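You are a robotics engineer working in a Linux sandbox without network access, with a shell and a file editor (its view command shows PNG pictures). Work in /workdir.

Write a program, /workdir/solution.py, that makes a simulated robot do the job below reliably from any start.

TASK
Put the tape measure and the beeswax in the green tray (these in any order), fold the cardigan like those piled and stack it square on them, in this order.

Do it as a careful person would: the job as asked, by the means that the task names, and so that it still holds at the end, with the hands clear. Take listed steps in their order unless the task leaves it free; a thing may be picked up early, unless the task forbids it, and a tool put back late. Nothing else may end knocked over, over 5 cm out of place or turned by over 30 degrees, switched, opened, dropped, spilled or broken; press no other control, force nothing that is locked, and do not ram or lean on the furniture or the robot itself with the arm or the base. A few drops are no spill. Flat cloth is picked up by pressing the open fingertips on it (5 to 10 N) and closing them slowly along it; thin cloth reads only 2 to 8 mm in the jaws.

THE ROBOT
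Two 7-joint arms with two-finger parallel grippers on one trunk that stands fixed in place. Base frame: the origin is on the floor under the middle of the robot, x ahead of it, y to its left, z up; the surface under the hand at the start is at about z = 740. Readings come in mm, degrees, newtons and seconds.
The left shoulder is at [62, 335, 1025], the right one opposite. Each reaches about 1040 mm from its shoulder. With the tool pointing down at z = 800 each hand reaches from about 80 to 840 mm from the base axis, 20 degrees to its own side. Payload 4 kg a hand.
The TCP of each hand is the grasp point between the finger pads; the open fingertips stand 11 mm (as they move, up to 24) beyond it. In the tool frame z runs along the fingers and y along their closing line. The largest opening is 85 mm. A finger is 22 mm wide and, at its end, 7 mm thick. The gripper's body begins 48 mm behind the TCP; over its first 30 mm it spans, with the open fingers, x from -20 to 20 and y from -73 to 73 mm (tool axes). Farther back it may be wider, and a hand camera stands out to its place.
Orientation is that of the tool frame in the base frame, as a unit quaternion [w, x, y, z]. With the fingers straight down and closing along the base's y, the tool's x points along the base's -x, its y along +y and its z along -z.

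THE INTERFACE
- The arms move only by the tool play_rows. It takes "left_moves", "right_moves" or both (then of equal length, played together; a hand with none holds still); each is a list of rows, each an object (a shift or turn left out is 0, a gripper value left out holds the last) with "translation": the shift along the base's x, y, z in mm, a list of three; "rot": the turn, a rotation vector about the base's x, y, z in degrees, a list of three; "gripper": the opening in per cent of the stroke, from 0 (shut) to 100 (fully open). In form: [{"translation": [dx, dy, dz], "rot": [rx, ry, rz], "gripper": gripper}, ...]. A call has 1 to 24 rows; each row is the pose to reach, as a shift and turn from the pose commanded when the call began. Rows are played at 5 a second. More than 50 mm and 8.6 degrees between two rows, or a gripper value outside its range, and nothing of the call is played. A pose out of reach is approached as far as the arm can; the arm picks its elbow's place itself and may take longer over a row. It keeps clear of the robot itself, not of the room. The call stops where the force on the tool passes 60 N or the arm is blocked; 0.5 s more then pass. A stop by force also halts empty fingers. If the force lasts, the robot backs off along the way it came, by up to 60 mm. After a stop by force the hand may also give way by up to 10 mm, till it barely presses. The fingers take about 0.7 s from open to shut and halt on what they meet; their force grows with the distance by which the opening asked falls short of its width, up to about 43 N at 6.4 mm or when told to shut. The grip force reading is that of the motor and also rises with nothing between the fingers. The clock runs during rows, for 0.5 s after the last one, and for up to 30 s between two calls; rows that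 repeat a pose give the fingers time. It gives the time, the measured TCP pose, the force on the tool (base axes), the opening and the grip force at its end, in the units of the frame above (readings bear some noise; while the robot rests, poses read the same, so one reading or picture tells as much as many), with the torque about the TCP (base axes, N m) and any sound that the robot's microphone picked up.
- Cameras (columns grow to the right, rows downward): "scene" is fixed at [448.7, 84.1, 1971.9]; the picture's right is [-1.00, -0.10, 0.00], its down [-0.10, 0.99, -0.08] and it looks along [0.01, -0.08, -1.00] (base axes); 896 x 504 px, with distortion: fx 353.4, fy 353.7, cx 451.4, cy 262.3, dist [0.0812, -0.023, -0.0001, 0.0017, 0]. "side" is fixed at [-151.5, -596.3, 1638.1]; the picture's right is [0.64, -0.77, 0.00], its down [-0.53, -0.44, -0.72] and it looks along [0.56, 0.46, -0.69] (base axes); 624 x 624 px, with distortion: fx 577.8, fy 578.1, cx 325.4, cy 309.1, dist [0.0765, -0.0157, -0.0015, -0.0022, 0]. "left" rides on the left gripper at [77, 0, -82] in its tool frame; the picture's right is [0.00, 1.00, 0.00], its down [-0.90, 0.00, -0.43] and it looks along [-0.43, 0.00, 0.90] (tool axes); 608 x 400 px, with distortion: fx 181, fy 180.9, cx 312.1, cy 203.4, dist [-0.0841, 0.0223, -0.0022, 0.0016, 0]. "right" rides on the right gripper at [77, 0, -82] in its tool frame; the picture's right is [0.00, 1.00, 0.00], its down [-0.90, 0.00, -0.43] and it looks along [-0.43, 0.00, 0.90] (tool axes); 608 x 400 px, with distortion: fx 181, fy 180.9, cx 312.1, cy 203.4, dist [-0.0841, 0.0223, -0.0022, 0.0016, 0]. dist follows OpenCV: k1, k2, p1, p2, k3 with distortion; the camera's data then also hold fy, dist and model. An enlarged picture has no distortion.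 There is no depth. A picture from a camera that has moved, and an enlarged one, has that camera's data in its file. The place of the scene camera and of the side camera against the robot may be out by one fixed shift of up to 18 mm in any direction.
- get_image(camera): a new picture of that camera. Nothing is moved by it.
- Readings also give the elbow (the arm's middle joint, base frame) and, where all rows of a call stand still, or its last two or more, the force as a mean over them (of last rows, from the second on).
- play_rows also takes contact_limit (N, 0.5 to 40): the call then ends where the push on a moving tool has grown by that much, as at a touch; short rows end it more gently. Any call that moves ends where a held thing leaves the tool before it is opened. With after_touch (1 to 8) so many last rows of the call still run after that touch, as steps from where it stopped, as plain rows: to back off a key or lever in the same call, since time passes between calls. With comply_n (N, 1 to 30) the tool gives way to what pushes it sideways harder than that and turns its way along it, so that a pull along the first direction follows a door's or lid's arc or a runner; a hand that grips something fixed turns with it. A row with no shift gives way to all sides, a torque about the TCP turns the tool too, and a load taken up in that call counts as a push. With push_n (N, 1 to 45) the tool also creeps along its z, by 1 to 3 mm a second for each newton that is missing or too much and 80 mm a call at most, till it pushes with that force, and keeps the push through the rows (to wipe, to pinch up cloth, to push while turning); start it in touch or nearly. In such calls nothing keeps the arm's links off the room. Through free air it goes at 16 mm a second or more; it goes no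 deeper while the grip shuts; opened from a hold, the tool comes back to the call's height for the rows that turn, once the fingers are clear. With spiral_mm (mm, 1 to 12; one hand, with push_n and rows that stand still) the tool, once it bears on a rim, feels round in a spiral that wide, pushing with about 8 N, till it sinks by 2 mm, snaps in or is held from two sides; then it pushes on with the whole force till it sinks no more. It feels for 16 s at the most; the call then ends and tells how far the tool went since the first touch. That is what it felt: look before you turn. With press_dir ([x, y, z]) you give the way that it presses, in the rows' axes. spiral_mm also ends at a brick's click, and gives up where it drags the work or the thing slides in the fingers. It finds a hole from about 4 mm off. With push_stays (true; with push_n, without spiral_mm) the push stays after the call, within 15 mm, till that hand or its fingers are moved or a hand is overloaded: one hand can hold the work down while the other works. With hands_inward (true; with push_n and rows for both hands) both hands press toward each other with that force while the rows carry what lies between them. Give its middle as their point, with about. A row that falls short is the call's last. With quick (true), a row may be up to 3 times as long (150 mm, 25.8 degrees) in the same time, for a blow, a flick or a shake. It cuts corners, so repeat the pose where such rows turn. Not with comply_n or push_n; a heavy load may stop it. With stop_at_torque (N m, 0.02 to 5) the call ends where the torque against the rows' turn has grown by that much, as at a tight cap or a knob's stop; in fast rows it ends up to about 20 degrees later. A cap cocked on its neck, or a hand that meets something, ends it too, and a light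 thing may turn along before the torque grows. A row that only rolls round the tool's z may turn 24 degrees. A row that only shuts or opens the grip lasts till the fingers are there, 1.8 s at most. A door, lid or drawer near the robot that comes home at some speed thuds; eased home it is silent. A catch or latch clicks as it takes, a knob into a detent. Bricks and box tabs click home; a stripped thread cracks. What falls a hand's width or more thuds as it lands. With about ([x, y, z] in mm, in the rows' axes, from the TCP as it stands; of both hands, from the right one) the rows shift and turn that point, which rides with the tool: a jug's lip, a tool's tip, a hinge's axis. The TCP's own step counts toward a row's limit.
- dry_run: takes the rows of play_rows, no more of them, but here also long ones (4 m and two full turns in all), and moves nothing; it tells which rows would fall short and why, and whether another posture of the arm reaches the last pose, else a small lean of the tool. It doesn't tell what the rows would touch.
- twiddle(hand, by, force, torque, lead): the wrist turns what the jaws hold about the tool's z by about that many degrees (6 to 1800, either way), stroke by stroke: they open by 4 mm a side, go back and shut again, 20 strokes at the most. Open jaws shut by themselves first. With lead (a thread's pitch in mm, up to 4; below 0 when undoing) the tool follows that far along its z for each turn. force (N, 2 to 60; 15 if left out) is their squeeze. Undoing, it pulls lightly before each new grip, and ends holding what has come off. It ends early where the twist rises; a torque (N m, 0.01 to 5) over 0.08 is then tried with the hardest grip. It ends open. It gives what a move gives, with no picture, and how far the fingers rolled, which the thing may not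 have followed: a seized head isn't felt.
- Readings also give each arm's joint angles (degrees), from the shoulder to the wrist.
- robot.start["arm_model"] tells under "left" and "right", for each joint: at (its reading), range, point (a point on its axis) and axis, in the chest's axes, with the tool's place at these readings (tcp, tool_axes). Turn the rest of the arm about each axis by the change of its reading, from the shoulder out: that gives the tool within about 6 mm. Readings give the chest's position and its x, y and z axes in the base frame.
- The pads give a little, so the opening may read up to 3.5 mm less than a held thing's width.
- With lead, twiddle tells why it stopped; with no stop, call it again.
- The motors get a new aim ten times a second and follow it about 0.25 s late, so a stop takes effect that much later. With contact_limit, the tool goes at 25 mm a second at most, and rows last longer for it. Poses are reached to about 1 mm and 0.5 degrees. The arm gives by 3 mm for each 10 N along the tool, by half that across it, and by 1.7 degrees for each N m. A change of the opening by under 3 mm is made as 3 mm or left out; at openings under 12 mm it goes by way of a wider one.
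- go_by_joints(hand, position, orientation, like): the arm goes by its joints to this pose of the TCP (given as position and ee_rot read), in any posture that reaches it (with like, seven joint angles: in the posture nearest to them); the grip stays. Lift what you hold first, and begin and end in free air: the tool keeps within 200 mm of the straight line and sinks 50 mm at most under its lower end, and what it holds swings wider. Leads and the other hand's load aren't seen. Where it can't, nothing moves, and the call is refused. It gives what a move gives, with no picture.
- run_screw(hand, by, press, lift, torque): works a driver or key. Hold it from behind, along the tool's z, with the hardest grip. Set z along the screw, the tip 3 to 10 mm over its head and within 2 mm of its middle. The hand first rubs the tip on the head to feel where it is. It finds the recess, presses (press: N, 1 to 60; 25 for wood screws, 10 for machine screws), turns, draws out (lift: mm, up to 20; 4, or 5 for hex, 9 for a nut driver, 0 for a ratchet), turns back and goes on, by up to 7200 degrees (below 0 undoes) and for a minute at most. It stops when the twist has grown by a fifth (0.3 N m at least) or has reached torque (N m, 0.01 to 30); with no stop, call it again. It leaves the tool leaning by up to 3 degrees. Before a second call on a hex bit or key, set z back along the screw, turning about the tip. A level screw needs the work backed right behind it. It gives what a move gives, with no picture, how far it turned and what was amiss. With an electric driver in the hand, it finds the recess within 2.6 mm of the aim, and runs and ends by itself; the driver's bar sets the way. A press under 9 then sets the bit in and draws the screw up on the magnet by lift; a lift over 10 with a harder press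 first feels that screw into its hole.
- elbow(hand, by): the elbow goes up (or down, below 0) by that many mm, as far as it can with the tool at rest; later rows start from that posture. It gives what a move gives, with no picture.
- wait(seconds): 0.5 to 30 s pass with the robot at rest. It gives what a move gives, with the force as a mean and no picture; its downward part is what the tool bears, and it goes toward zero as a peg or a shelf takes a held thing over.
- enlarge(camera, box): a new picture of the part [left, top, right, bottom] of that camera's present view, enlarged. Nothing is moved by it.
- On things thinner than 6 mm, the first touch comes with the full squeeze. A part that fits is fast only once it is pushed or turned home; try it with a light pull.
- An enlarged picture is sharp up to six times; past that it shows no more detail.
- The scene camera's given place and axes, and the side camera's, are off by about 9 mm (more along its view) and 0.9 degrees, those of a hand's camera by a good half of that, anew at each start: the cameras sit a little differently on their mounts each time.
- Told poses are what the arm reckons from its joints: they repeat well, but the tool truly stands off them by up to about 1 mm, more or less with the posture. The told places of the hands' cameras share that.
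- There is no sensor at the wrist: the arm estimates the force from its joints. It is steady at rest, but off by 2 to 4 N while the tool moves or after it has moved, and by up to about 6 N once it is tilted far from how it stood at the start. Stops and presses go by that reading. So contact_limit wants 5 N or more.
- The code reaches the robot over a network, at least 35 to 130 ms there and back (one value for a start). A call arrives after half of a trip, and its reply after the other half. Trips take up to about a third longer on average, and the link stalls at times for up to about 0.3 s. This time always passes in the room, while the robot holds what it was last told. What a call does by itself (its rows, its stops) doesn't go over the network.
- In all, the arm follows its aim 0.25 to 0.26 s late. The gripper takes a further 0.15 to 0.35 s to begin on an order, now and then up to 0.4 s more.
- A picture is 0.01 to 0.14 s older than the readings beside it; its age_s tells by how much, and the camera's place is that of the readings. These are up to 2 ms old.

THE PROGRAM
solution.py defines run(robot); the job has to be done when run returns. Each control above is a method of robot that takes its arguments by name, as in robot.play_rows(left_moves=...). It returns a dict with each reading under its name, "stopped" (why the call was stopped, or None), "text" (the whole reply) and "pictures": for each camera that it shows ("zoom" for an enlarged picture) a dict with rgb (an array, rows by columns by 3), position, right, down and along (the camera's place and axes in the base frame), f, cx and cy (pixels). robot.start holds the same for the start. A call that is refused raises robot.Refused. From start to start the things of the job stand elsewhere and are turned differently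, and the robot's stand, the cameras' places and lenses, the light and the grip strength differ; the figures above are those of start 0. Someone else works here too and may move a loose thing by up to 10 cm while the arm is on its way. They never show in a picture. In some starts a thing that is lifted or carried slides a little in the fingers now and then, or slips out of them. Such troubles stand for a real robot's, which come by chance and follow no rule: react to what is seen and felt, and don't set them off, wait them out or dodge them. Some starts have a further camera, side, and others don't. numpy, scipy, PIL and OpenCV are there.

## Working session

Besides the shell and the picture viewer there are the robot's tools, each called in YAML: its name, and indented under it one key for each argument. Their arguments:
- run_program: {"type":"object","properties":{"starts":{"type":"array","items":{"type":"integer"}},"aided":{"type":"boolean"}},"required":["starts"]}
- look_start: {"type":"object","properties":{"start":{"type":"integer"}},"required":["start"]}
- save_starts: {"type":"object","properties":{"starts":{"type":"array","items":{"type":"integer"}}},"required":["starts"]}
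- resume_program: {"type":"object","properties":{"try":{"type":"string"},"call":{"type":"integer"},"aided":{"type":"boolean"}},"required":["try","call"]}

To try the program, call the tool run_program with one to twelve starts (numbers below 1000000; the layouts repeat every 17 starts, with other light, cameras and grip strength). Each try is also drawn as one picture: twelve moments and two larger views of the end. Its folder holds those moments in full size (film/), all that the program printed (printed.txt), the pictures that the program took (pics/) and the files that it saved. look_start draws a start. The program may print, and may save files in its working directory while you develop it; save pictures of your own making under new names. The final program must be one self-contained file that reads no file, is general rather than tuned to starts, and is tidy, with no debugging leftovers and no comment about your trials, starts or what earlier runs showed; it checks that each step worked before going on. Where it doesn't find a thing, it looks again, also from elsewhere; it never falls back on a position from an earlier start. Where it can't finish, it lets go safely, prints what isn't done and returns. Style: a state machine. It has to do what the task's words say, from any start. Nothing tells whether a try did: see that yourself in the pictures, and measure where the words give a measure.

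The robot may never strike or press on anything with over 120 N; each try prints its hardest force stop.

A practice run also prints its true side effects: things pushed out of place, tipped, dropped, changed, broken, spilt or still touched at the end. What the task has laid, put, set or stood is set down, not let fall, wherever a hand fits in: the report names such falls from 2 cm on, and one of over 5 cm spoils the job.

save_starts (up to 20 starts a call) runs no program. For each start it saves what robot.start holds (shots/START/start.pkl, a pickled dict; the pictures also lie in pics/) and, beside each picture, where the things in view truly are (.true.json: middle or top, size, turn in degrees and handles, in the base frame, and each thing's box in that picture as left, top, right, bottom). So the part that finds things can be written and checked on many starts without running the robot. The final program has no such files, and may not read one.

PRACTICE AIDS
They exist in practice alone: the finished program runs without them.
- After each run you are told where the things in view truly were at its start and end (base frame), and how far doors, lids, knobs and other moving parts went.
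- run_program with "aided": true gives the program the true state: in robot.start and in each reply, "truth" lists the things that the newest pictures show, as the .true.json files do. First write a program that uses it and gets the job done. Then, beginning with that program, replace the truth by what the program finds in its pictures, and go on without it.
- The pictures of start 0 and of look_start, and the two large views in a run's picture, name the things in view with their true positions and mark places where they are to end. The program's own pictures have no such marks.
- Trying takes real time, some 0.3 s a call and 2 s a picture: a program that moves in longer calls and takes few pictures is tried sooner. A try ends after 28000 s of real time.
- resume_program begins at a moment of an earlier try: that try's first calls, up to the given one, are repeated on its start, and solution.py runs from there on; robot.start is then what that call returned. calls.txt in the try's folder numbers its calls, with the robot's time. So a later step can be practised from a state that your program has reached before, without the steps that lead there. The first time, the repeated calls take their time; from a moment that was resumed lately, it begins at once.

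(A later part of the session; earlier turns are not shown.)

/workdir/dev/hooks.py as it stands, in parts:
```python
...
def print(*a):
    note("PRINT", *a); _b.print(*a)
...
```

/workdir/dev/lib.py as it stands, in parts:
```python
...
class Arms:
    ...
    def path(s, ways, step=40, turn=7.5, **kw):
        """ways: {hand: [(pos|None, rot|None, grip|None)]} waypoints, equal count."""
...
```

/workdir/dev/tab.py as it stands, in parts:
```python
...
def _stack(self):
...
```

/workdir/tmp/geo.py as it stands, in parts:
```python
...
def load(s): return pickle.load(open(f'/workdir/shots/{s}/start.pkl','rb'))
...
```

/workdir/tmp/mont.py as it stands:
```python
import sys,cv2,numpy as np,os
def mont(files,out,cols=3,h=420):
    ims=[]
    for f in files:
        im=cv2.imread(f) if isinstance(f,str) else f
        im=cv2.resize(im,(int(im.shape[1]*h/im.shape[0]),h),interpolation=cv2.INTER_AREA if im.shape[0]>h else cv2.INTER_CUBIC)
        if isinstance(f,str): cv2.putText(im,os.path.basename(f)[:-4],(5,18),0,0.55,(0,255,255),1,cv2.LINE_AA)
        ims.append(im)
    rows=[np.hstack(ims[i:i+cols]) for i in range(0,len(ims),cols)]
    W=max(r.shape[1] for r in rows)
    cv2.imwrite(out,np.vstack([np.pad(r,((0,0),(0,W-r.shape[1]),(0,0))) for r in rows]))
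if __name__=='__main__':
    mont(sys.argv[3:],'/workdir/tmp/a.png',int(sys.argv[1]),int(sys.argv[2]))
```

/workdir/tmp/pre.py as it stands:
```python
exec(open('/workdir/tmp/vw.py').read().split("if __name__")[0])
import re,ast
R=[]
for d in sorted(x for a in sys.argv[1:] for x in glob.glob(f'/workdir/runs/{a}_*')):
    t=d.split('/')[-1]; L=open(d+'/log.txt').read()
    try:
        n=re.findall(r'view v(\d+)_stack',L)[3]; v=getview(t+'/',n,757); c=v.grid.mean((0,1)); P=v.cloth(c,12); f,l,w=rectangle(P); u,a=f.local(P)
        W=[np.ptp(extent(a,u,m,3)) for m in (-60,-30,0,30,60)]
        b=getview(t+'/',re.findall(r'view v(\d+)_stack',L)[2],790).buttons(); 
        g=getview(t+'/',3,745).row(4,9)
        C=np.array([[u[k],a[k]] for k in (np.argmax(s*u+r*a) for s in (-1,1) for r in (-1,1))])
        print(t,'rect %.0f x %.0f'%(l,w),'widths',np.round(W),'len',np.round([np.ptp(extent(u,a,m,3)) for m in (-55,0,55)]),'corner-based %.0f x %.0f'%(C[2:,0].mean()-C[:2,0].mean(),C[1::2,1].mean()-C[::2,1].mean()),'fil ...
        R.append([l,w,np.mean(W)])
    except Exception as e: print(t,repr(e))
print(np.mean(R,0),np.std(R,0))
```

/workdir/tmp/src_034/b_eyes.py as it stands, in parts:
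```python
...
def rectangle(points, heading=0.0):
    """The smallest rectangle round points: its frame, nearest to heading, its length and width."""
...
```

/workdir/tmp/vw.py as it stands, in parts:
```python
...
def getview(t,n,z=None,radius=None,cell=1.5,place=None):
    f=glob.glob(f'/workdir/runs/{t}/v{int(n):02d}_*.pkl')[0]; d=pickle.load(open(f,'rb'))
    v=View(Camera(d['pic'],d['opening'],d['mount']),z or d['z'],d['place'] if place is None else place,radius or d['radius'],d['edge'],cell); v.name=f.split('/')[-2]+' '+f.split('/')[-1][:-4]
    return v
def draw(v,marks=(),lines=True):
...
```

run_program:
  starts: [2,19,23,8,18,22,20,33,24,10,26,28]
  aided: true

```text
start 2: the program ran to its end; ended at 259 s after 173 calls; force stops 0; side effects: none; picture: runs/043_start2/film.png
truly, at the start (base frame, mm): tape measure middle [485.0, -254.0, 751.0], turned -30.0 degrees; green tray top [758.0, -299.0, 745.0], turned 3.0 degrees; beeswax middle [473.0, -162.0, 750.0], turned 96.0 degrees; grey cardigan middle [624.0, 60.0, 742.0], its own corners (two of the hem, then the upper outer ends) [[499.0, 405.0, 746.0], [547.0, -299.0, 746.0], [776.0, -95.0, 741.0], [754.0, 233.0, 741.0]], the middle of its top edge [807.0, 72.0, 742.0], 100% lying open
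truly, at the end (base frame, mm): tape measure middle [756.0, -263.0, 756.0], turned -27.0 degrees; green tray top [758.0, -299.0, 745.0], turned 3.0 degrees; beeswax middle [760.0, -335.0, 755.0], turned 99.0 degrees; grey cardigan middle [790.0, 395.0, 808.0], its own corners (two of the hem, then the upper outer ends) [[821.0, 396.0, 809.0], [835.0, 376.0, 814.0], [853.0, 371.0, 812.0], [835.0, 413.0, 796.0]], the middle of its top edge [868.0, 389.0, 811.0], 21% lying open; orange shorts middle [725.0, -494.0, 782.0], its own corners (two of the hem, then the upper outer ends) [[677.0, -467.0, 741.0], [712.0, -551.0, 741.0], [763.0, -519.0, 744.0], [762.0, -469.0, 741.0]], the middle of its top edge [799.0, -475.0, 742.0], 19% lying open; green tray middle [758.0, -299.0, 752.0], turned 3.0 degrees; folded cardigan middle [790.0, 384.0, 778.0], turned -89.0 degrees; folded cardigan middle [795.0, 392.0, 753.0], turned -91.0 degrees

start 19: the program ran to its end; ended at 284 s after 181 calls; force stops 0; side effects: none; picture: runs/043_start19/film.png
truly, at the start (base frame, mm): tape measure middle [485.0, -254.0, 751.0], turned -30.0 degrees; green tray top [758.0, -299.0, 745.0], turned 2.0 degrees; beeswax middle [473.0, -162.0, 750.0], turned 96.0 degrees; grey cardigan middle [624.0, 60.0, 742.0], its own corners (two of the hem, then the upper outer ends) [[500.0, 405.0, 746.0], [547.0, -300.0, 746.0], [776.0, -95.0, 741.0], [754.0, 233.0, 741.0]], the middle of its top edge [807.0, 72.0, 742.0], 100% lying open; folded cardigan middle [790.0, 383.0, 778.0], turned -89.0 degrees; folded cardigan middle [796.0, 391.0, 753.0], turned -91.0 degrees
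truly, at the end (base frame, mm): tape measure middle [756.0, -261.0, 756.0], turned -27.0 degrees; green tray top [758.0, -299.0, 745.0], turned 2.0 degrees; beeswax middle [759.0, -334.0, 755.0], turned 99.0 degrees; grey cardigan middle [790.0, 385.0, 809.0], its own corners (two of the hem, then the upper outer ends) [[752.0, 378.0, 807.0], [847.0, 378.0, 816.0], [870.0, 355.0, 815.0], [845.0, 420.0, 813.0]], the middle of its top edge [860.0, 392.0, 797.0], 20% lying open; orange shorts middle [725.0, -495.0, 782.0], its own corners (two of the hem, then the upper outer ends) [[677.0, -467.0, 741.0], [711.0, -551.0, 741.0], [763.0, -519.0, 744.0], [762.0, -470.0, 741.0]], the middle of its top edge [799.0, -475.0, 742.0], 19% lying open; green tray middle [758.0, -299.0, 752.0], turned 2.0 degrees; folded cardigan middle [790.0, 383.0, 778.0], turned -89.0 degrees; folded cardigan middle [796.0, 391.0, 753.0], turned -91.0 degrees

start 23: the program ran to its end; ended at 292 s after 188 calls; force stops 0; side effects: none; picture: runs/043_start23/film.png
truly, at the start (base frame, mm): tape measure middle [460.0, -409.0, 751.0], turned 83.0 degrees; green tray top [765.0, -447.0, 745.0], turned -1.0 degrees; beeswax middle [479.0, -309.0, 750.0], turned 96.0 degrees; grey cardigan middle [624.0, -90.0, 742.0], its own corners (two of the hem, then the upper outer ends) [[493.0, 253.0, 746.0], [554.0, -451.0, 746.0], [779.0, -242.0, 741.0], [751.0, 86.0, 741.0]], the middle of its top edge [807.0, -74.0, 742.0], 100% lying open; folded cardigan middle [790.0, 234.0, 778.0], turned -89.0 degrees; folded cardigan middle [796.0, 242.0, 753.0], turned -91.0 degrees; green tray middle [765.0, -447.0, 752.0], turned -1.0 degrees
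truly, at the end (base frame, mm): tape measure middle [765.0, -413.0, 756.0], turned 81.0 degrees; green tray top [765.0, -447.0, 745.0], turned -1.0 degrees; beeswax middle [764.0, -483.0, 755.0], turned 95.0 degrees; grey cardigan middle [783.0, 234.0, 809.0], its own corners (two of the hem, then the upper outer ends) [[807.0, 281.0, 817.0], [823.0, 229.0, 809.0], [848.0, 212.0, 803.0], [825.0, 283.0, 802.0]], the middle of its top edge [863.0, 238.0, 799.0], 21% lying open; folded cardigan middle [790.0, 234.0, 778.0], turned -89.0 degrees; green tray middle [765.0, -447.0, 752.0], turned -1.0 degrees; folded cardigan middle [796.0, 242.0, 753.0], turned -91.0 degrees

start 8: the program ran to its end; ended at 254 s after 171 calls; force stops 0; side effects: none; picture: runs/043_start8/film.png
truly, at the start (base frame, mm): tape measure middle [439.0, -356.0, 751.0], turned 49.0 degrees; green tray top [715.0, -420.0, 745.0], turned 7.0 degrees; beeswax middle [425.0, -278.0, 750.0], turned 72.0 degrees; grey cardigan middle [574.0, -40.0, 742.0], its own corners (two of the hem, then the upper outer ends) [[440.0, 302.0, 746.0], [507.0, -401.0, 746.0], [730.0, -191.0, 741.0], [699.0, 136.0, 741.0]], the middle of its top edge [756.0, -23.0, 742.0], 100% lying open; green tray middle [715.0, -420.0, 752.0], turned 7.0 degrees
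truly, at the end (base frame, mm): tape measure middle [710.0, -384.0, 756.0], turned 55.0 degrees; green tray top [715.0, -420.0, 745.0], turned 7.0 degrees; beeswax middle [720.0, -456.0, 755.0], turned 78.0 degrees; grey cardigan middle [732.0, 289.0, 810.0], its own corners (two of the hem, then the upper outer ends) [[766.0, 322.0, 818.0], [742.0, 292.0, 800.0], [806.0, 257.0, 806.0], [790.0, 327.0, 803.0]], the middle of its top edge [802.0, 289.0, 797.0], 21% lying open; folded cardigan middle [740.0, 284.0, 778.0], turned -89.0 degrees; green tray middle [715.0, -420.0, 752.0], turned 7.0 degrees; folded cardigan middle [746.0, 292.0, 753.0], turned -91.0 degrees; orange shorts middle [674.0, -576.0, 772.0], its own corners (two of the hem, then the upper outer ends) [[616.0, -543.0, 741.0], [661.0, -651.0, 741.0], [714.0, -619.0, 744.0], [715.0, -568.0, 741.0]], the middle of its top edge [758.0, -575.0, 749.0], 21% lying open

start 18: the program ran to its end; ended at 238 s after 172 calls; force stops 0; side effects: none; picture: runs/043_start18/film.png
truly, at the start (base frame, mm): tape measure middle [382.0, -326.0, 751.0], turned 42.0 degrees; green tray top [655.0, -370.0, 745.0], turned 2.0 degrees; beeswax middle [390.0, -212.0, 750.0], turned 82.0 degrees; grey cardigan middle [524.0, 10.0, 742.0], its own corners (two of the hem, then the upper outer ends) [[392.0, 352.0, 746.0], [455.0, -351.0, 746.0], [680.0, -141.0, 741.0], [650.0, 186.0, 741.0]], the middle of its top edge [706.0, 26.0, 742.0], 100% lying open; folded cardigan middle [690.0, 334.0, 778.0], turned -89.0 degrees
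truly, at the end (base frame, mm): tape measure middle [651.0, -334.0, 756.0], turned 44.0 degrees; green tray top [655.0, -370.0, 745.0], turned 2.0 degrees; beeswax middle [656.0, -406.0, 755.0], turned 84.0 degrees; grey cardigan middle [679.0, 332.0, 807.0], its own corners (two of the hem, then the upper outer ends) [[717.0, 363.0, 804.0], [716.0, 329.0, 810.0], [740.0, 315.0, 804.0], [736.0, 354.0, 809.0]], the middle of its top edge [761.0, 333.0, 804.0], 21% lying open; folded cardigan middle [690.0, 334.0, 778.0], turned -89.0 degrees; green tray middle [655.0, -370.0, 752.0], turned 2.0 degrees; folded cardigan middle [696.0, 342.0, 753.0], turned -91.0 degrees; orange shorts middle [623.0, -539.0, 779.0], its own corners (two of the hem, then the upper outer ends) [[571.0, -512.0, 741.0], [612.0, -601.0, 741.0], [663.0, -569.0, 744.0], [663.0, -519.0, 741.0]], the middle of its top edge [702.0, -524.0, 745.0], 20% lying open

start 22: the program ran to its end; ended at 250 s after 173 calls; force stops 0; side effects: none; picture: runs/043_start22/film.png
truly, at the start (base frame, mm): tape measure middle [419.0, -336.0, 751.0], turned 21.0 degrees; green tray top [728.0, -329.0, 745.0], turned 1.0 degrees; beeswax middle [409.0, -220.0, 750.0], turned 109.0 degrees; grey cardigan middle [574.0, 10.0, 742.0], its own corners (two of the hem, then the upper outer ends) [[439.0, 351.0, 746.0], [508.0, -352.0, 746.0], [731.0, -140.0, 741.0], [699.0, 187.0, 741.0]], the middle of its top edge [756.0, 27.0, 742.0], 100% lying open; folded cardigan middle [740.0, 329.0, 778.0], turned -86.0 degrees; folded cardigan middle [743.0, 338.0, 753.0], turned -88.0 degrees
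truly, at the end (base frame, mm): tape measure middle [726.0, -292.0, 756.0], turned 21.0 degrees; green tray top [728.0, -329.0, 745.0], turned 1.0 degrees; beeswax middle [729.0, -363.0, 755.0], turned 111.0 degrees; grey cardigan middle [732.0, 329.0, 809.0], its own corners (two of the hem, then the upper outer ends) [[761.0, 331.0, 811.0], [773.0, 311.0, 811.0], [789.0, 325.0, 806.0], [788.0, 351.0, 803.0]], the middle of its top edge [807.0, 325.0, 797.0], 19% lying open; folded cardigan middle [740.0, 329.0, 778.0], turned -86.0 degrees; green tray middle [728.0, -329.0, 752.0], turned 1.0 degrees; folded cardigan middle [743.0, 338.0, 753.0], turned -88.0 degrees; orange shorts middle [675.0, -544.0, 782.0], its own corners (two of the hem, then the upper outer ends) [[627.0, -517.0, 741.0], [662.0, -601.0, 741.0], [713.0, -569.0, 744.0], [712.0, -519.0, 741.0]], the middle of its top edge [749.0, -525.0, 742.0], 19% lying open

start 20: the program ran to its end; ended at 246 s after 171 calls; force stops 0; side effects: none; picture: runs/043_start20/film.png
truly, at the start (base frame, mm): tape measure middle [438.0, -428.0, 751.0], turned -63.0 degrees; green tray top [734.0, -451.0, 745.0], turned -16.0 degrees; beeswax middle [446.0, -312.0, 750.0], turned 94.0 degrees; grey cardigan middle [574.0, -90.0, 742.0], its own corners (two of the hem, then the upper outer ends) [[463.0, 260.0, 746.0], [483.0, -446.0, 746.0], [720.0, -250.0, 741.0], [711.0, 78.0, 741.0]], the middle of its top edge [757.0, -85.0, 742.0], 100% lying open; folded cardigan middle [740.0, 234.0, 778.0], turned -89.0 degrees; folded cardigan middle [746.0, 242.0, 753.0], turned -91.0 degrees
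truly, at the end (base frame, mm): tape measure middle [741.0, -417.0, 756.0], turned -109.0 degrees; green tray top [734.0, -451.0, 745.0], turned -16.0 degrees; beeswax middle [724.0, -486.0, 755.0], turned 78.0 degrees; grey cardigan middle [734.0, 234.0, 811.0], its own corners (two of the hem, then the upper outer ends) [[774.0, 234.0, 801.0], [764.0, 227.0, 820.0], [798.0, 208.0, 806.0], [788.0, 251.0, 798.0]], the middle of its top edge [811.0, 219.0, 800.0], 18% lying open; folded cardigan middle [740.0, 234.0, 778.0], turned -89.0 degrees; folded cardigan middle [746.0, 242.0, 753.0], turned -91.0 degrees; green tray middle [734.0, -451.0, 752.0], turned -16.0 degrees

start 33: the program ran to its end; ended at 340 s after 211 calls; force stops 0; side effects: none; picture: runs/043_start33/film.png
truly, at the start (base frame, mm): tape measure middle [406.0, -394.0, 751.0], turned -60.0 degrees; green tray top [738.0, -408.0, 745.0], turned -1.0 degrees; beeswax middle [444.0, -271.0, 750.0], turned 108.0 degrees; grey cardigan middle [588.0, -39.0, 743.0], its own corners (two of the hem, then the upper outer ends) [[711.0, -375.0, 750.0], [653.0, 320.0, 745.0], [431.0, 110.0, 741.0], [464.0, -217.0, 741.0]], the middle of its top edge [406.0, -58.0, 742.0], 100% lying open; green tray middle [738.0, -408.0, 752.0], turned -1.0 degrees; folded cardigan middle [740.0, 283.0, 778.0], turned -89.0 degrees; orange shorts middle [675.0, -595.0, 782.0], its own corners (two of the hem, then the upper outer ends) [[627.0, -567.0, 741.0], [661.0, -651.0, 741.0], [713.0, -619.0, 744.0], [712.0, -570.0, 741.0]], the middle of its top edge [749.0, -575.0, 742.0], 19% lying open; folded cardigan middle [746.0, 291.0, 753.0], turned -91.0 degrees
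truly, at the end (base frame, mm): tape measure middle [740.0, -372.0, 756.0], turned -62.0 degrees; green tray top [738.0, -408.0, 745.0], turned -1.0 degrees; beeswax middle [737.0, -444.0, 755.0], turned 107.0 degrees; grey cardigan middle [729.0, 286.0, 808.0], its own corners (two of the hem, then the upper outer ends) [[712.0, 304.0, 813.0], [722.0, 259.0, 823.0], [790.0, 247.0, 805.0], [791.0, 314.0, 803.0]], the middle of its top edge [809.0, 266.0, 807.0], 22% lying open; folded cardigan middle [740.0, 283.0, 778.0], turned -89.0 degrees; folded cardigan middle [746.0, 291.0, 753.0], turned -91.0 degrees; green tray middle [738.0, -408.0, 752.0], turned -1.0 degrees; orange shorts middle [675.0, -595.0, 782.0], its own corners (two of the hem, then the upper outer ends) [[627.0, -567.0, 741.0], [661.0, -651.0, 741.0], [713.0, -619.0, 744.0], [712.0, -570.0, 741.0]], the middle of its top edge [749.0, -575.0, 742.0], 19% lying open

start 24: the program ran to its end; ended at 257 s after 178 calls; force stops 0; side effects: none; picture: runs/043_start24/film.png
truly, at the start (base frame, mm): tape measure middle [331.0, -291.0, 751.0], turned -13.0 degrees; green tray top [672.0, -317.0, 745.0], turned -4.0 degrees; beeswax middle [395.0, -208.0, 750.0], turned 93.0 degrees; grey cardigan middle [524.0, 11.0, 742.0], its own corners (two of the hem, then the upper outer ends) [[451.0, 371.0, 746.0], [395.0, -333.0, 746.0], [652.0, -164.0, 741.0], [678.0, 163.0, 741.0]], the middle of its top edge [707.0, -4.0, 742.0], 100% lying open; folded cardigan middle [690.0, 333.0, 779.0], turned -89.0 degrees; green tray middle [672.0, -317.0, 752.0], turned -4.0 degrees; folded cardigan middle [696.0, 341.0, 753.0], turned -91.0 degrees
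truly, at the end (base frame, mm): tape measure middle [672.0, -279.0, 756.0], turned -16.0 degrees; green tray top [672.0, -317.0, 745.0], turned -4.0 degrees; beeswax middle [669.0, -352.0, 755.0], turned 92.0 degrees; grey cardigan middle [683.0, 339.0, 808.0], its own corners (two of the hem, then the upper outer ends) [[684.0, 377.0, 814.0], [738.0, 337.0, 808.0], [741.0, 335.0, 800.0], [736.0, 377.0, 798.0]], the middle of its top edge [770.0, 342.0, 804.0], 21% lying open; folded cardigan middle [690.0, 333.0, 778.0], turned -89.0 degrees; green tray middle [672.0, -317.0, 752.0], turned -4.0 degrees; folded cardigan middle [696.0, 341.0, 753.0], turned -91.0 degrees; orange shorts middle [625.0, -545.0, 782.0], its own corners (two of the hem, then the upper outer ends) [[577.0, -517.0, 741.0], [611.0, -601.0, 741.0], [663.0, -569.0, 744.0], [662.0, -520.0, 741.0]], the middle of its top edge [699.0, -525.0, 742.0], 19% lying open

start 10: the program ran to its end; ended at 279 s after 181 calls; force stops 0; side effects: none; picture: runs/043_start10/film.png
truly, at the start (base frame, mm): tape measure middle [316.0, -454.0, 751.0], turned -130.0 degrees; green tray top [632.0, -516.0, 745.0], turned 9.0 degrees; beeswax middle [313.0, -378.0, 750.0], turned 88.0 degrees; grey cardigan middle [474.0, -140.0, 742.0], its own corners (two of the hem, then the upper outer ends) [[389.0, 217.0, 746.0], [357.0, -488.0, 746.0], [608.0, -310.0, 741.0], [623.0, 18.0, 741.0]], the middle of its top edge [657.0, -148.0, 742.0], 100% lying open; folded cardigan middle [640.0, 184.0, 778.0], turned -89.0 degrees; folded cardigan middle [646.0, 192.0, 753.0], turned -91.0 degrees; green tray middle [632.0, -516.0, 752.0], turned 9.0 degrees
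truly, at the end (base frame, mm): tape measure middle [625.0, -481.0, 756.0], turned -140.0 degrees; green tray top [632.0, -516.0, 745.0], turned 9.0 degrees; beeswax middle [636.0, -552.0, 755.0], turned 96.0 degrees; grey cardigan middle [627.0, 179.0, 806.0], its own corners (two of the hem, then the upper outer ends) [[659.0, 199.0, 804.0], [670.0, 168.0, 810.0], [689.0, 154.0, 806.0], [677.0, 197.0, 804.0]], the middle of its top edge [705.0, 187.0, 807.0], 23% lying open; folded cardigan middle [640.0, 184.0, 778.0], turned -89.0 degrees; folded cardigan middle [646.0, 192.0, 753.0], turned -91.0 degrees; green tray middle [632.0, -516.0, 752.0], turned 9.0 degrees; orange shorts middle [579.0, -674.0, 771.0], its own corners (two of the hem, then the upper outer ends) [[525.0, -640.0, 741.0], [561.0, -751.0, 741.0], [616.0, -718.0, 744.0], [620.0, -667.0, 741.0]], the middle of its top edge [662.0, -676.0, 749.0], 22% lying open

start 26: the program ran to its end; ended at 250 s after 170 calls; force stops 0; side effects: none; picture: runs/043_start26/film.png
truly, at the start (base frame, mm): tape measure middle [318.0, -262.0, 751.0], turned -141.0 degrees; green tray top [617.0, -298.0, 745.0], turned -15.0 degrees; beeswax middle [348.0, -162.0, 750.0], turned 73.0 degrees; grey cardigan middle [474.0, 60.0, 742.0], its own corners (two of the hem, then the upper outer ends) [[372.0, 413.0, 746.0], [373.0, -293.0, 746.0], [616.0, -104.0, 741.0], [615.0, 225.0, 741.0]], the middle of its top edge [657.0, 60.0, 742.0], 100% lying open; folded cardigan middle [645.0, 391.0, 778.0], turned -87.0 degrees; folded cardigan middle [649.0, 400.0, 753.0], turned -90.0 degrees; green tray middle [617.0, -298.0, 752.0], turned -15.0 degrees; small neck band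 middle [800.0, 348.0, 742.0], its own corners [[765.0, 268.0, 741.0], [831.0, 268.0, 741.0], [834.0, 269.0, 742.0], [768.0, 268.0, 743.0]], 56% lying open
truly, at the end (base frame, mm): tape measure middle [624.0, -262.0, 756.0], turned -156.0 degrees; green tray top [617.0, -298.0, 745.0], turned -15.0 degrees; beeswax middle [609.0, -333.0, 755.0], turned 57.0 degrees; grey cardigan middle [633.0, 398.0, 809.0], its own corners (two of the hem, then the upper outer ends) [[649.0, 401.0, 823.0], [664.0, 371.0, 811.0], [697.0, 377.0, 804.0], [688.0, 412.0, 804.0]], the middle of its top edge [712.0, 401.0, 799.0], 20% lying open; green tray middle [617.0, -298.0, 752.0], turned -15.0 degrees; folded cardigan middle [645.0, 391.0, 778.0], turned -87.0 degrees; orange shorts middle [575.0, -494.0, 782.0], its own corners (two of the hem, then the upper outer ends) [[527.0, -467.0, 741.0], [562.0, -551.0, 741.0], [613.0, -519.0, 744.0], [612.0, -469.0, 741.0]], the middle of its top edge [649.0, -475.0, 742.0], 19% lying open; folded cardigan middle [649.0, 400.0, 753.0], turned -90.0 degrees; small neck band middle [800.0, 348.0, 742.0], its own corners [[765.0, 268.0, 741.0], [831.0, 268.0, 741.0], [834.0, 269.0, 742.0], [768.0, 268.0, 743.0]], 56% lying open

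start 28: the program ran to its end; ended at 286 s after 187 calls; force stops 0; side effects: none; picture: runs/043_start28/film.png
truly, at the start (base frame, mm): tape measure middle [409.0, -470.0, 751.0], turned 73.0 degrees; green tray top [739.0, -513.0, 745.0], turned 10.0 degrees; beeswax middle [453.0, -372.0, 750.0], turned 89.0 degrees; grey cardigan middle [574.0, -140.0, 742.0], its own corners (two of the hem, then the upper outer ends) [[479.0, 215.0, 746.0], [467.0, -491.0, 746.0], [713.0, -306.0, 741.0], [718.0, 22.0, 741.0]], the middle of its top edge [757.0, -143.0, 742.0], 100% lying open; folded cardigan middle [740.0, 183.0, 778.0], turned -89.0 degrees; folded cardigan middle [746.0, 191.0, 753.0], turned -91.0 degrees
truly, at the end (base frame, mm): tape measure middle [732.0, -479.0, 756.0], turned 81.0 degrees; green tray top [739.0, -513.0, 745.0], turned 10.0 degrees; beeswax middle [744.0, -548.0, 755.0], turned 97.0 degrees; grey cardigan middle [732.0, 171.0, 812.0], its own corners (two of the hem, then the upper outer ends) [[696.0, 201.0, 819.0], [778.0, 178.0, 813.0], [788.0, 154.0, 801.0], [806.0, 232.0, 807.0]], the middle of its top edge [814.0, 176.0, 798.0], 19% lying open; folded cardigan middle [740.0, 183.0, 778.0], turned -89.0 degrees; folded cardigan middle [746.0, 191.0, 753.0], turned -91.0 degrees; green tray middle [739.0, -513.0, 752.0], turned 10.0 degrees
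```

```bash
cd /workdir; python3 tmp/chk.py 043 | cut -c1-200; python3 tmp/pre.py 043
cat > tmp/end3.py <<'EOF'
"""end3.py RUN : packet on the table, sharp top, side"""
exec(open('/workdir/tmp/vw.py').read().split("if __name__")[0])
import os
ims=[]; H=300
for d in sorted(x for a in sys.argv[1:] for x in glob.glob(f'/workdir/runs/{a}*')):
    t=d.split('/')[-1]
    if not os.path.exists(d+'/v99_sharp.pkl'): continue
    fs=[f for f in sorted(glob.glob(f'{d}/v*_stack.pkl')) if pickle.load(open(f,'rb'))['z']==750]
    v0=getview(t+'/',fs[-1].split('/')[-1][1:3],None,120,240/H); v0.name=t
    v=getview(t+'/',99,803,120,240/H); v.name=t; v.seen[:]=True
    b=lambda im:np.clip(255*(im/np.percentile(im,95)*0.85)**0.85,0,255).astype(np.uint8)
    im=draw(v,lines=False); k=H/240
    for r,c in ((92,(0,255,0)),): cv2.rectangle(im,(int(H/2-r*k),)*2,(int(H/2+r*k),)*2,c,1)
    side=b(cv2.resize(cv2.imread(d+'/end_side.png'),(H,H),interpolation=cv2.INTER_AREA)) if os.path.exists(d+'/end_side.png') else np.zeros((H,H,3),np.uint8)
    ims+=[draw(v0,lines=False),im,side]
mont(ims,'/workdir/tmp/a.png',6,H)
EOF
python3 tmp/end3.py 043
```

```text
start10 | L 82 82 84 87 87 87 81 R 79 82 83 85 89 91 92 len 0 372 |  
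      size 176x187 miss -3 -2 buttons [[-43, 5], [25, 2]] | true u [-82, -78, 80, 89] v [-95, -88, 90, 91] neck [65, 2] top 833
start18 | L 81 82 82 85 85 85 87 R 82 85 86 88 89 89 89 len 0 372 |  
      size 174x179 miss -2 -9 buttons [[-42, -3], [28, -2]] | true u [-84, -74, 77, 83] v [-92, -92, 82, 87] neck [71, -2] top 834
start19 | L 94 91 90 88 85 81 76 R 85 87 88 89 89 86 80 len 0 375 |  
      size 237x195 miss 73 -4 buttons [[-27, 3], [40, 11]] | true u [-78, -50, 87, 93] v [-86, -73, 79, 83] neck [70, 8] top 841
start2 | L 87 84 82 82 79 78 78 R 78 79 80 80 83 85 85 len -3 369 |  
      size 176x182 miss 14 14 buttons [[-31, 19], [39, 11]] | true u [-67, -59, 89, 93] v [-86, -84, 85, 96] neck [78, 4] top 838
start20 | L 87 84 82 82 79 78 75 R 82 79 77 77 76 74 73 len -2 372 |  
      size 177x162 miss 9 -3 buttons [[-30, -2], [33, -7]] | true u [-80, -64, 79, 86] v [-78, -69, 73, 78] neck [71, -16] top 842
start22 | L 85 84 84 85 85 82 81 R 76 76 76 74 74 74 73 len -2 369 |  
      size 176x163 miss 13 -1 buttons [[-38, -5], [34, -8]] | true u [-73, -70, 84, 88] v [-80, -76, 72, 81] neck [67, -9] top 836
start23 | L 94 94 90 84 78 70 84 R 67 72 76 80 85 85 83 len 0 375 |  
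      size 171x182 miss 6 4 buttons [[-36, 4], [32, 3]] | true u [-79, -78, 58, 81] v [-90, -88, 77, 90] neck [73, 3] top 835
start24 | L 81 82 85 88 88 87 84 R 75 76 79 82 82 82 76 len 0 375 |  
      size 175x180 miss 16 10 buttons [[-37, 10], [32, 8]] | true u [-75, -70, 85, 93] v [-83, -77, 84, 97] neck [80, 8] top 835
start26 | L 90 87 84 82 79 76 73 R 75 79 82 85 86 88 89 len -4 370 |  
      size 171x169 miss 0 9 buttons [[-46, 12], [24, 7]] | true u [-85, -75, 75, 86] v [-85, -71, 72, 91] neck [67, 6] top 837
start28 | L 81 84 75 75 73 76 73 R 87 84 82 83 86 86 83 len -2 366 |  
      size 172x184 miss 10 -11 buttons [[-31, -23], [36, -15]] | true u [-75, -60, 52, 81] v [-97, -83, 65, 90] neck [74, -8] top 848
start33 | L 93 93 93 94 94 94 93 R 82 82 85 85 83 83 80 len 0 368 |  
      size 170x188 miss 8 8 buttons [[-32, 1], [35, -7]] | true u [-77, -75, 81, 87] v [-86, -82, 98, 100] neck [69, -18] top 841
start8 | L 81 79 76 78 75 73 69 R 82 81 76 79 80 82 83 len -3 369 |  
      size 170x176 miss 4 4 buttons [[-38, 13], [29, 7]] | true u [-74, -64, 79, 90] v [-86, -80, 66, 92] neck [62, 4] top 842
043_start10 rect 175 x 188 widths [179. 179. 179. 182. 182.] len [167. 168. 168.] corner-based 161 x 177 fill 0.92 pile gap 67.0 own 66.3
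043_start18 rect 174 x 173 widths [173. 171. 171. 171. 171.] len [170. 171. 171.] corner-based 159 x 167 fill 0.98 pile gap 66.8 own 65.2
043_start19 rect 172 x 184 widths [180. 174. 170. 171. 171.] len [161. 170. 168.] corner-based 153 x 163 fill 0.91 pile gap 66.4 own 65.6
043_start2 rect 171 x 186 widths [181. 179. 176. 173. 175.] len [167. 169. 167.] corner-based 158 x 172 fill 0.93 pile gap 66.4 own 65.0
043_start20 rect 167 x 167 widths [165. 156. 152. 152. 159.] len [162. 167. 165.] corner-based 155 x 147 fill 0.93 pile gap 67.0 own 66.2
043_start22 rect 170 x 161 widths [153. 153. 150. 153. 158.] len [168. 168. 165.] corner-based 159 x 146 fill 0.94 pile gap 66.5 own 67.4
043_start23 rect 170 x 174 widths [160. 168. 170. 171. 171.] len [153. 168. 164.] corner-based 152 x 160 fill 0.94 pile gap 66.7 own 67.0
043_start24 rect 174 x 177 widths [176. 176. 176. 172. 171.] len [170. 172. 168.] corner-based 162 x 167 fill 0.97 pile gap 67.2 own 71.1
043_start26 rect 173 x 169 widths [164. 164. 164. 167. 168.] len [167. 168. 168.] corner-based 164 x 159 fill 0.96 pile gap 67.1 own 66.8
043_start28 rect 166 x 177 widths [168. 170. 173. 171. 177.] len [162. 166. 146.] corner-based 146 x 164 fill 0.92 pile gap 67.2 own 68.7
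043_start33 rect 168 x 185 widths [182. 181. 178. 176. 176.] len [163. 166. 166.] corner-based 158 x 177 fill 0.95 pile gap 67.0 own 68.3
043_start8 rect 168 x 175 widths [166. 169. 170. 172. 169.] len [159. 166. 165.] corner-based 151 x 158 fill 0.94 pile gap 67.1 own 68.1
[170.7 176.3 169.9] [2.8 8.  7.8]
```

View /workdir/tmp/a.png

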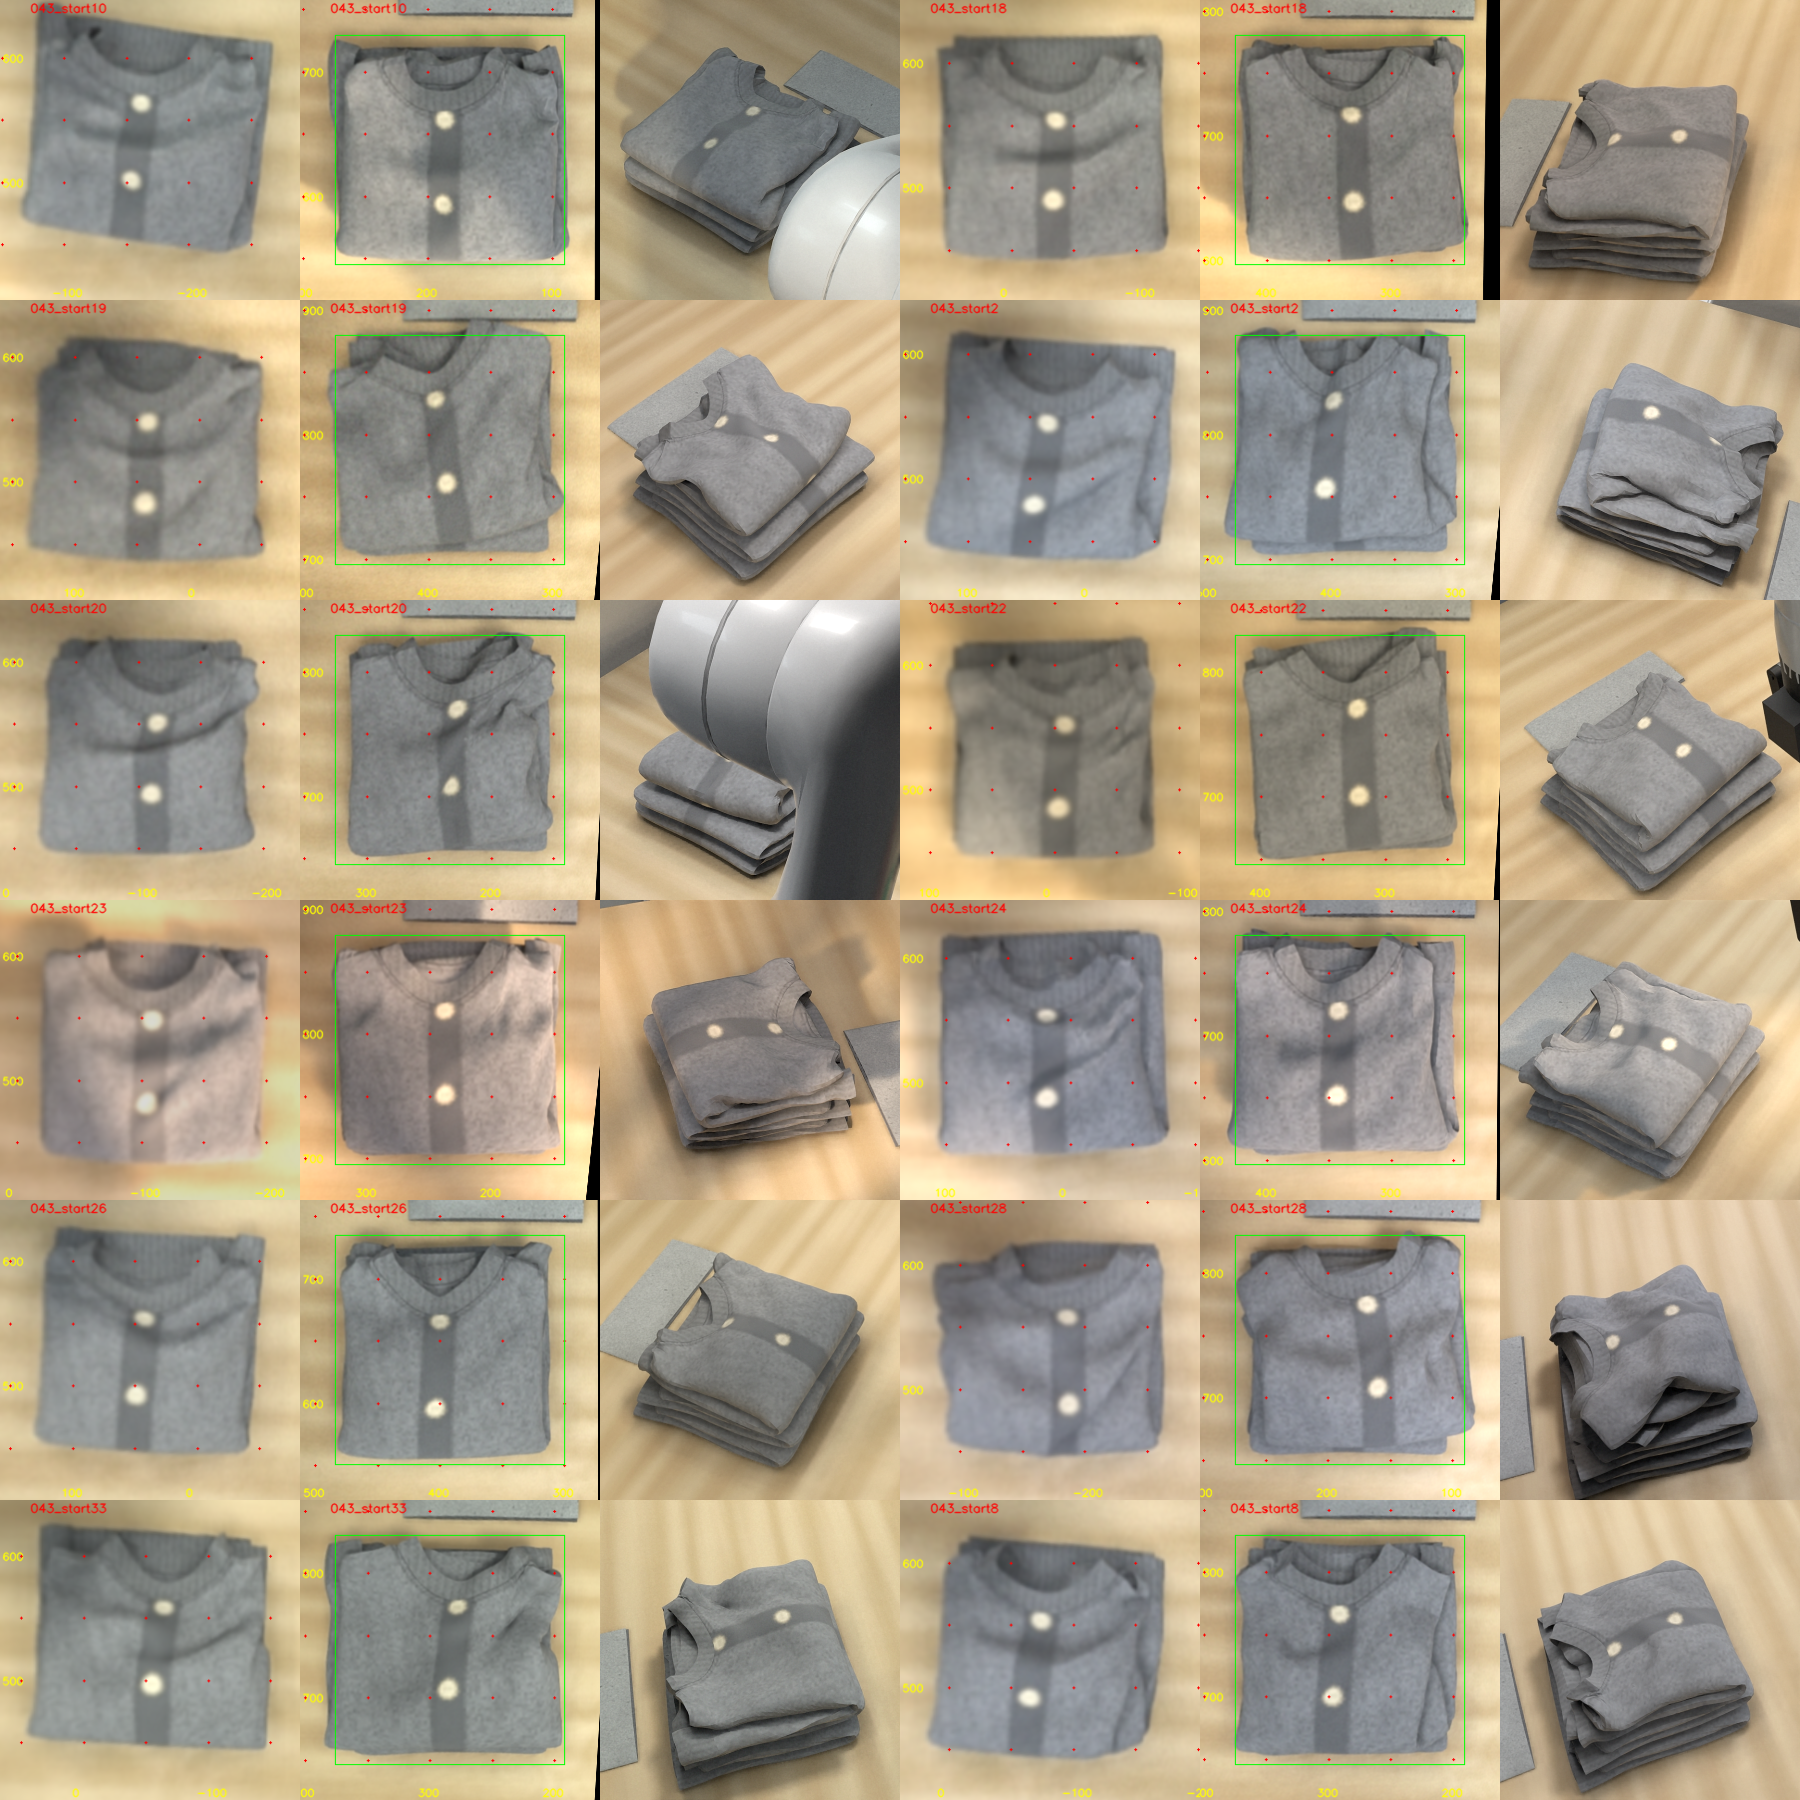

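```bash
cd /workdir; cat > tmp/skew.py <<'EOF'
import sys,glob,re,ast,numpy as np
for d in sorted(x for a in sys.argv[1:] for x in glob.glob(f'/workdir/runs/{a}*')):
    L=open(d+'/log.txt').read().split('\n')
    T=[ast.literal_eval(l[6:]) for l in L if l.startswith('TRUTH')]
    g=[t for t in T if 'grey' in t['name']]; p=[t for t in T if 'folded' in t['name']]
    if not g or not p: continue
    g=g[0]; p=max(p,key=lambda t:t['centre'][2]); a=np.radians(p['yaw']+90); R=np.array([[np.cos(a),np.sin(a)],[-np.sin(a),np.cos(a)]])
    c=(np.array(g['corners'])[:,:2]-p['centre'][:2])@R.T
    q={(su,sv):c[np.argmax(su*c[:,0]+sv*c[:,1])] for su in(-1,1) for sv in(-1,1)}
    i=max(k for k,l in enumerate(L) if 'push_n' in l); w=re.findall(r'w([\d.]+) gf',L[i])
    j=max(k for k,l in enumerate(L) if '_laid left' in l); hands=re.findall(r'\| [lr] \[([^\]]*)\] miss (\d+) F\[([^\]]*)\] w([\d.]+)',[l for l in L[:j] if 'play t' in l][-1])
    hs=[(np.round(R@(np.array(h[0].split(),float)[:2]-p['centre'][:2])).astype(int).tolist(),h[0].split()[2],h[3]) for h in hands]
    print(d[-11:].strip('/s_'),'pile',p['centre'][:2],'near L/R %d %d far L/R %d %d'%(q[-1,1][0],q[-1,-1][0],q[1,1][0],q[1,-1][0]),'skew %.0f'%((q[-1,-1][0]+q[1,-1][0]-q[-1,1][0]-q[1,1][0])/2),'mid %.0f %.0f'%tuple(c.mean(0)),'pinch',w,hs)
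EOF
python3 tmp/skew.py 043; python3 - <<'EOF'
exec(open('/workdir/tmp/vw.py').read().split("if __name__")[0])
ims=[];H=260
for t in ('043_start19','043_start28','043_start33'):
    d='/workdir/runs/'+t
    def pick(p): return [f.split('/')[-1][1:3] for f in sorted(glob.glob(f'{d}/v*_{p}.pkl'))]
    fs=pick('fold_sides'); h=pick('fold_in_half'); st=pick('stack'); la=pick('laid')
    for n,r in ((fs[2],210),(h[0],210),(st[-3],120),(st[-2],130),(st[-1],130),(la[0],130),(la[1],130)):
        ims.append(draw(getview(t+'/',n,None,r,2*r/H),lines=False))
mont(ims,'/workdir/tmp/a.png',7,H)
EOF
```

```text
043_start10 pile [640.0, 184.0] near L/R -78 -81 far L/R 88 80 skew -6 mid 2 -0 pinch ['9.4', '8.0'] [([34, 59], '824.', '8.4'), ([32, -57], '825.', '7.3')]
043_start18 pile [690.0, 334.0] near L/R -83 -73 far L/R 82 77 skew 2 mid 1 -4 pinch ['7.1', '8.4'] [([41, 54], '822.', '6.4'), ([38, -62], '821.', '7.1')]
043_start19 pile [790.0, 383.0] near L/R -77 -49 far L/R 87 92 skew 17 mid 13 1 pinch ['9.6', '8.8'] [([40, 60], '823.', '8.8'), ([33, -58], '823.', '8.0')]
043_start2 pile [790.0, 384.0] near L/R -67 -58 far L/R 92 88 skew 2 mid 14 3 pinch ['7.9', '7.3'] [([43, 61], '823.', '7.7'), ([36, -56], '823.', '6.4')]
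043_start20 pile [740.0, 234.0] near L/R -79 -64 far L/R 79 85 skew 11 mid 5 1 pinch ['8.4', '7.2'] [([37, 58], '822.', '7.6'), ([39, -62], '822.', '6.4')]
043_start22 pile [740.0, 329.0] near L/R -72 -69 far L/R 84 87 skew 3 mid 7 -1 pinch ['7.9', '7.9'] [([37, 55], '821.', '7.2'), ([41, -64], '821.', '7.2')]
043_start23 pile [790.0, 234.0] near L/R -78 -77 far L/R 57 81 skew 12 mid -4 -3 pinch ['9.6', '8.7'] [([33, 58], '823.', '8.4'), ([36, -64], '822.', '7.5')]
043_start24 pile [690.0, 333.0] near L/R -70 -75 far L/R 93 84 skew -7 mid 8 5 pinch ['8.6', '9.0'] [([39, 61], '824.', '8.2'), ([42, -57], '824.', '7.4')]
043_start26 pile [645.0, 391.0] near L/R -75 -84 far L/R 85 74 skew -10 mid 0 2 pinch ['8.2', '7.3'] [([39, 55], '825.', '7.9'), ([38, -62], '824.', '6.3')]
043_start28 pile [740.0, 183.0] near L/R -74 -59 far L/R 51 80 skew 22 mid -1 -6 pinch ['6.8', '8.7'] [([26, 55], '826.', '6.5'), ([35, -66], '826.', '8.0')]
043_start33 pile [740.0, 283.0] near L/R -75 -76 far L/R 86 80 skew -4 mid 4 7 pinch ['8.5', '8.7'] [([40, 70], '823.', '8.1'), ([35, -49], '824.', '8.1')]
043_start8 pile [740.0, 284.0] near L/R -74 -64 far L/R 90 78 skew -1 mid 7 -2 pinch ['10.4', '9.2'] [([36, 60], '823.', '9.5'), ([33, -59], '822.', '7.7')]
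```

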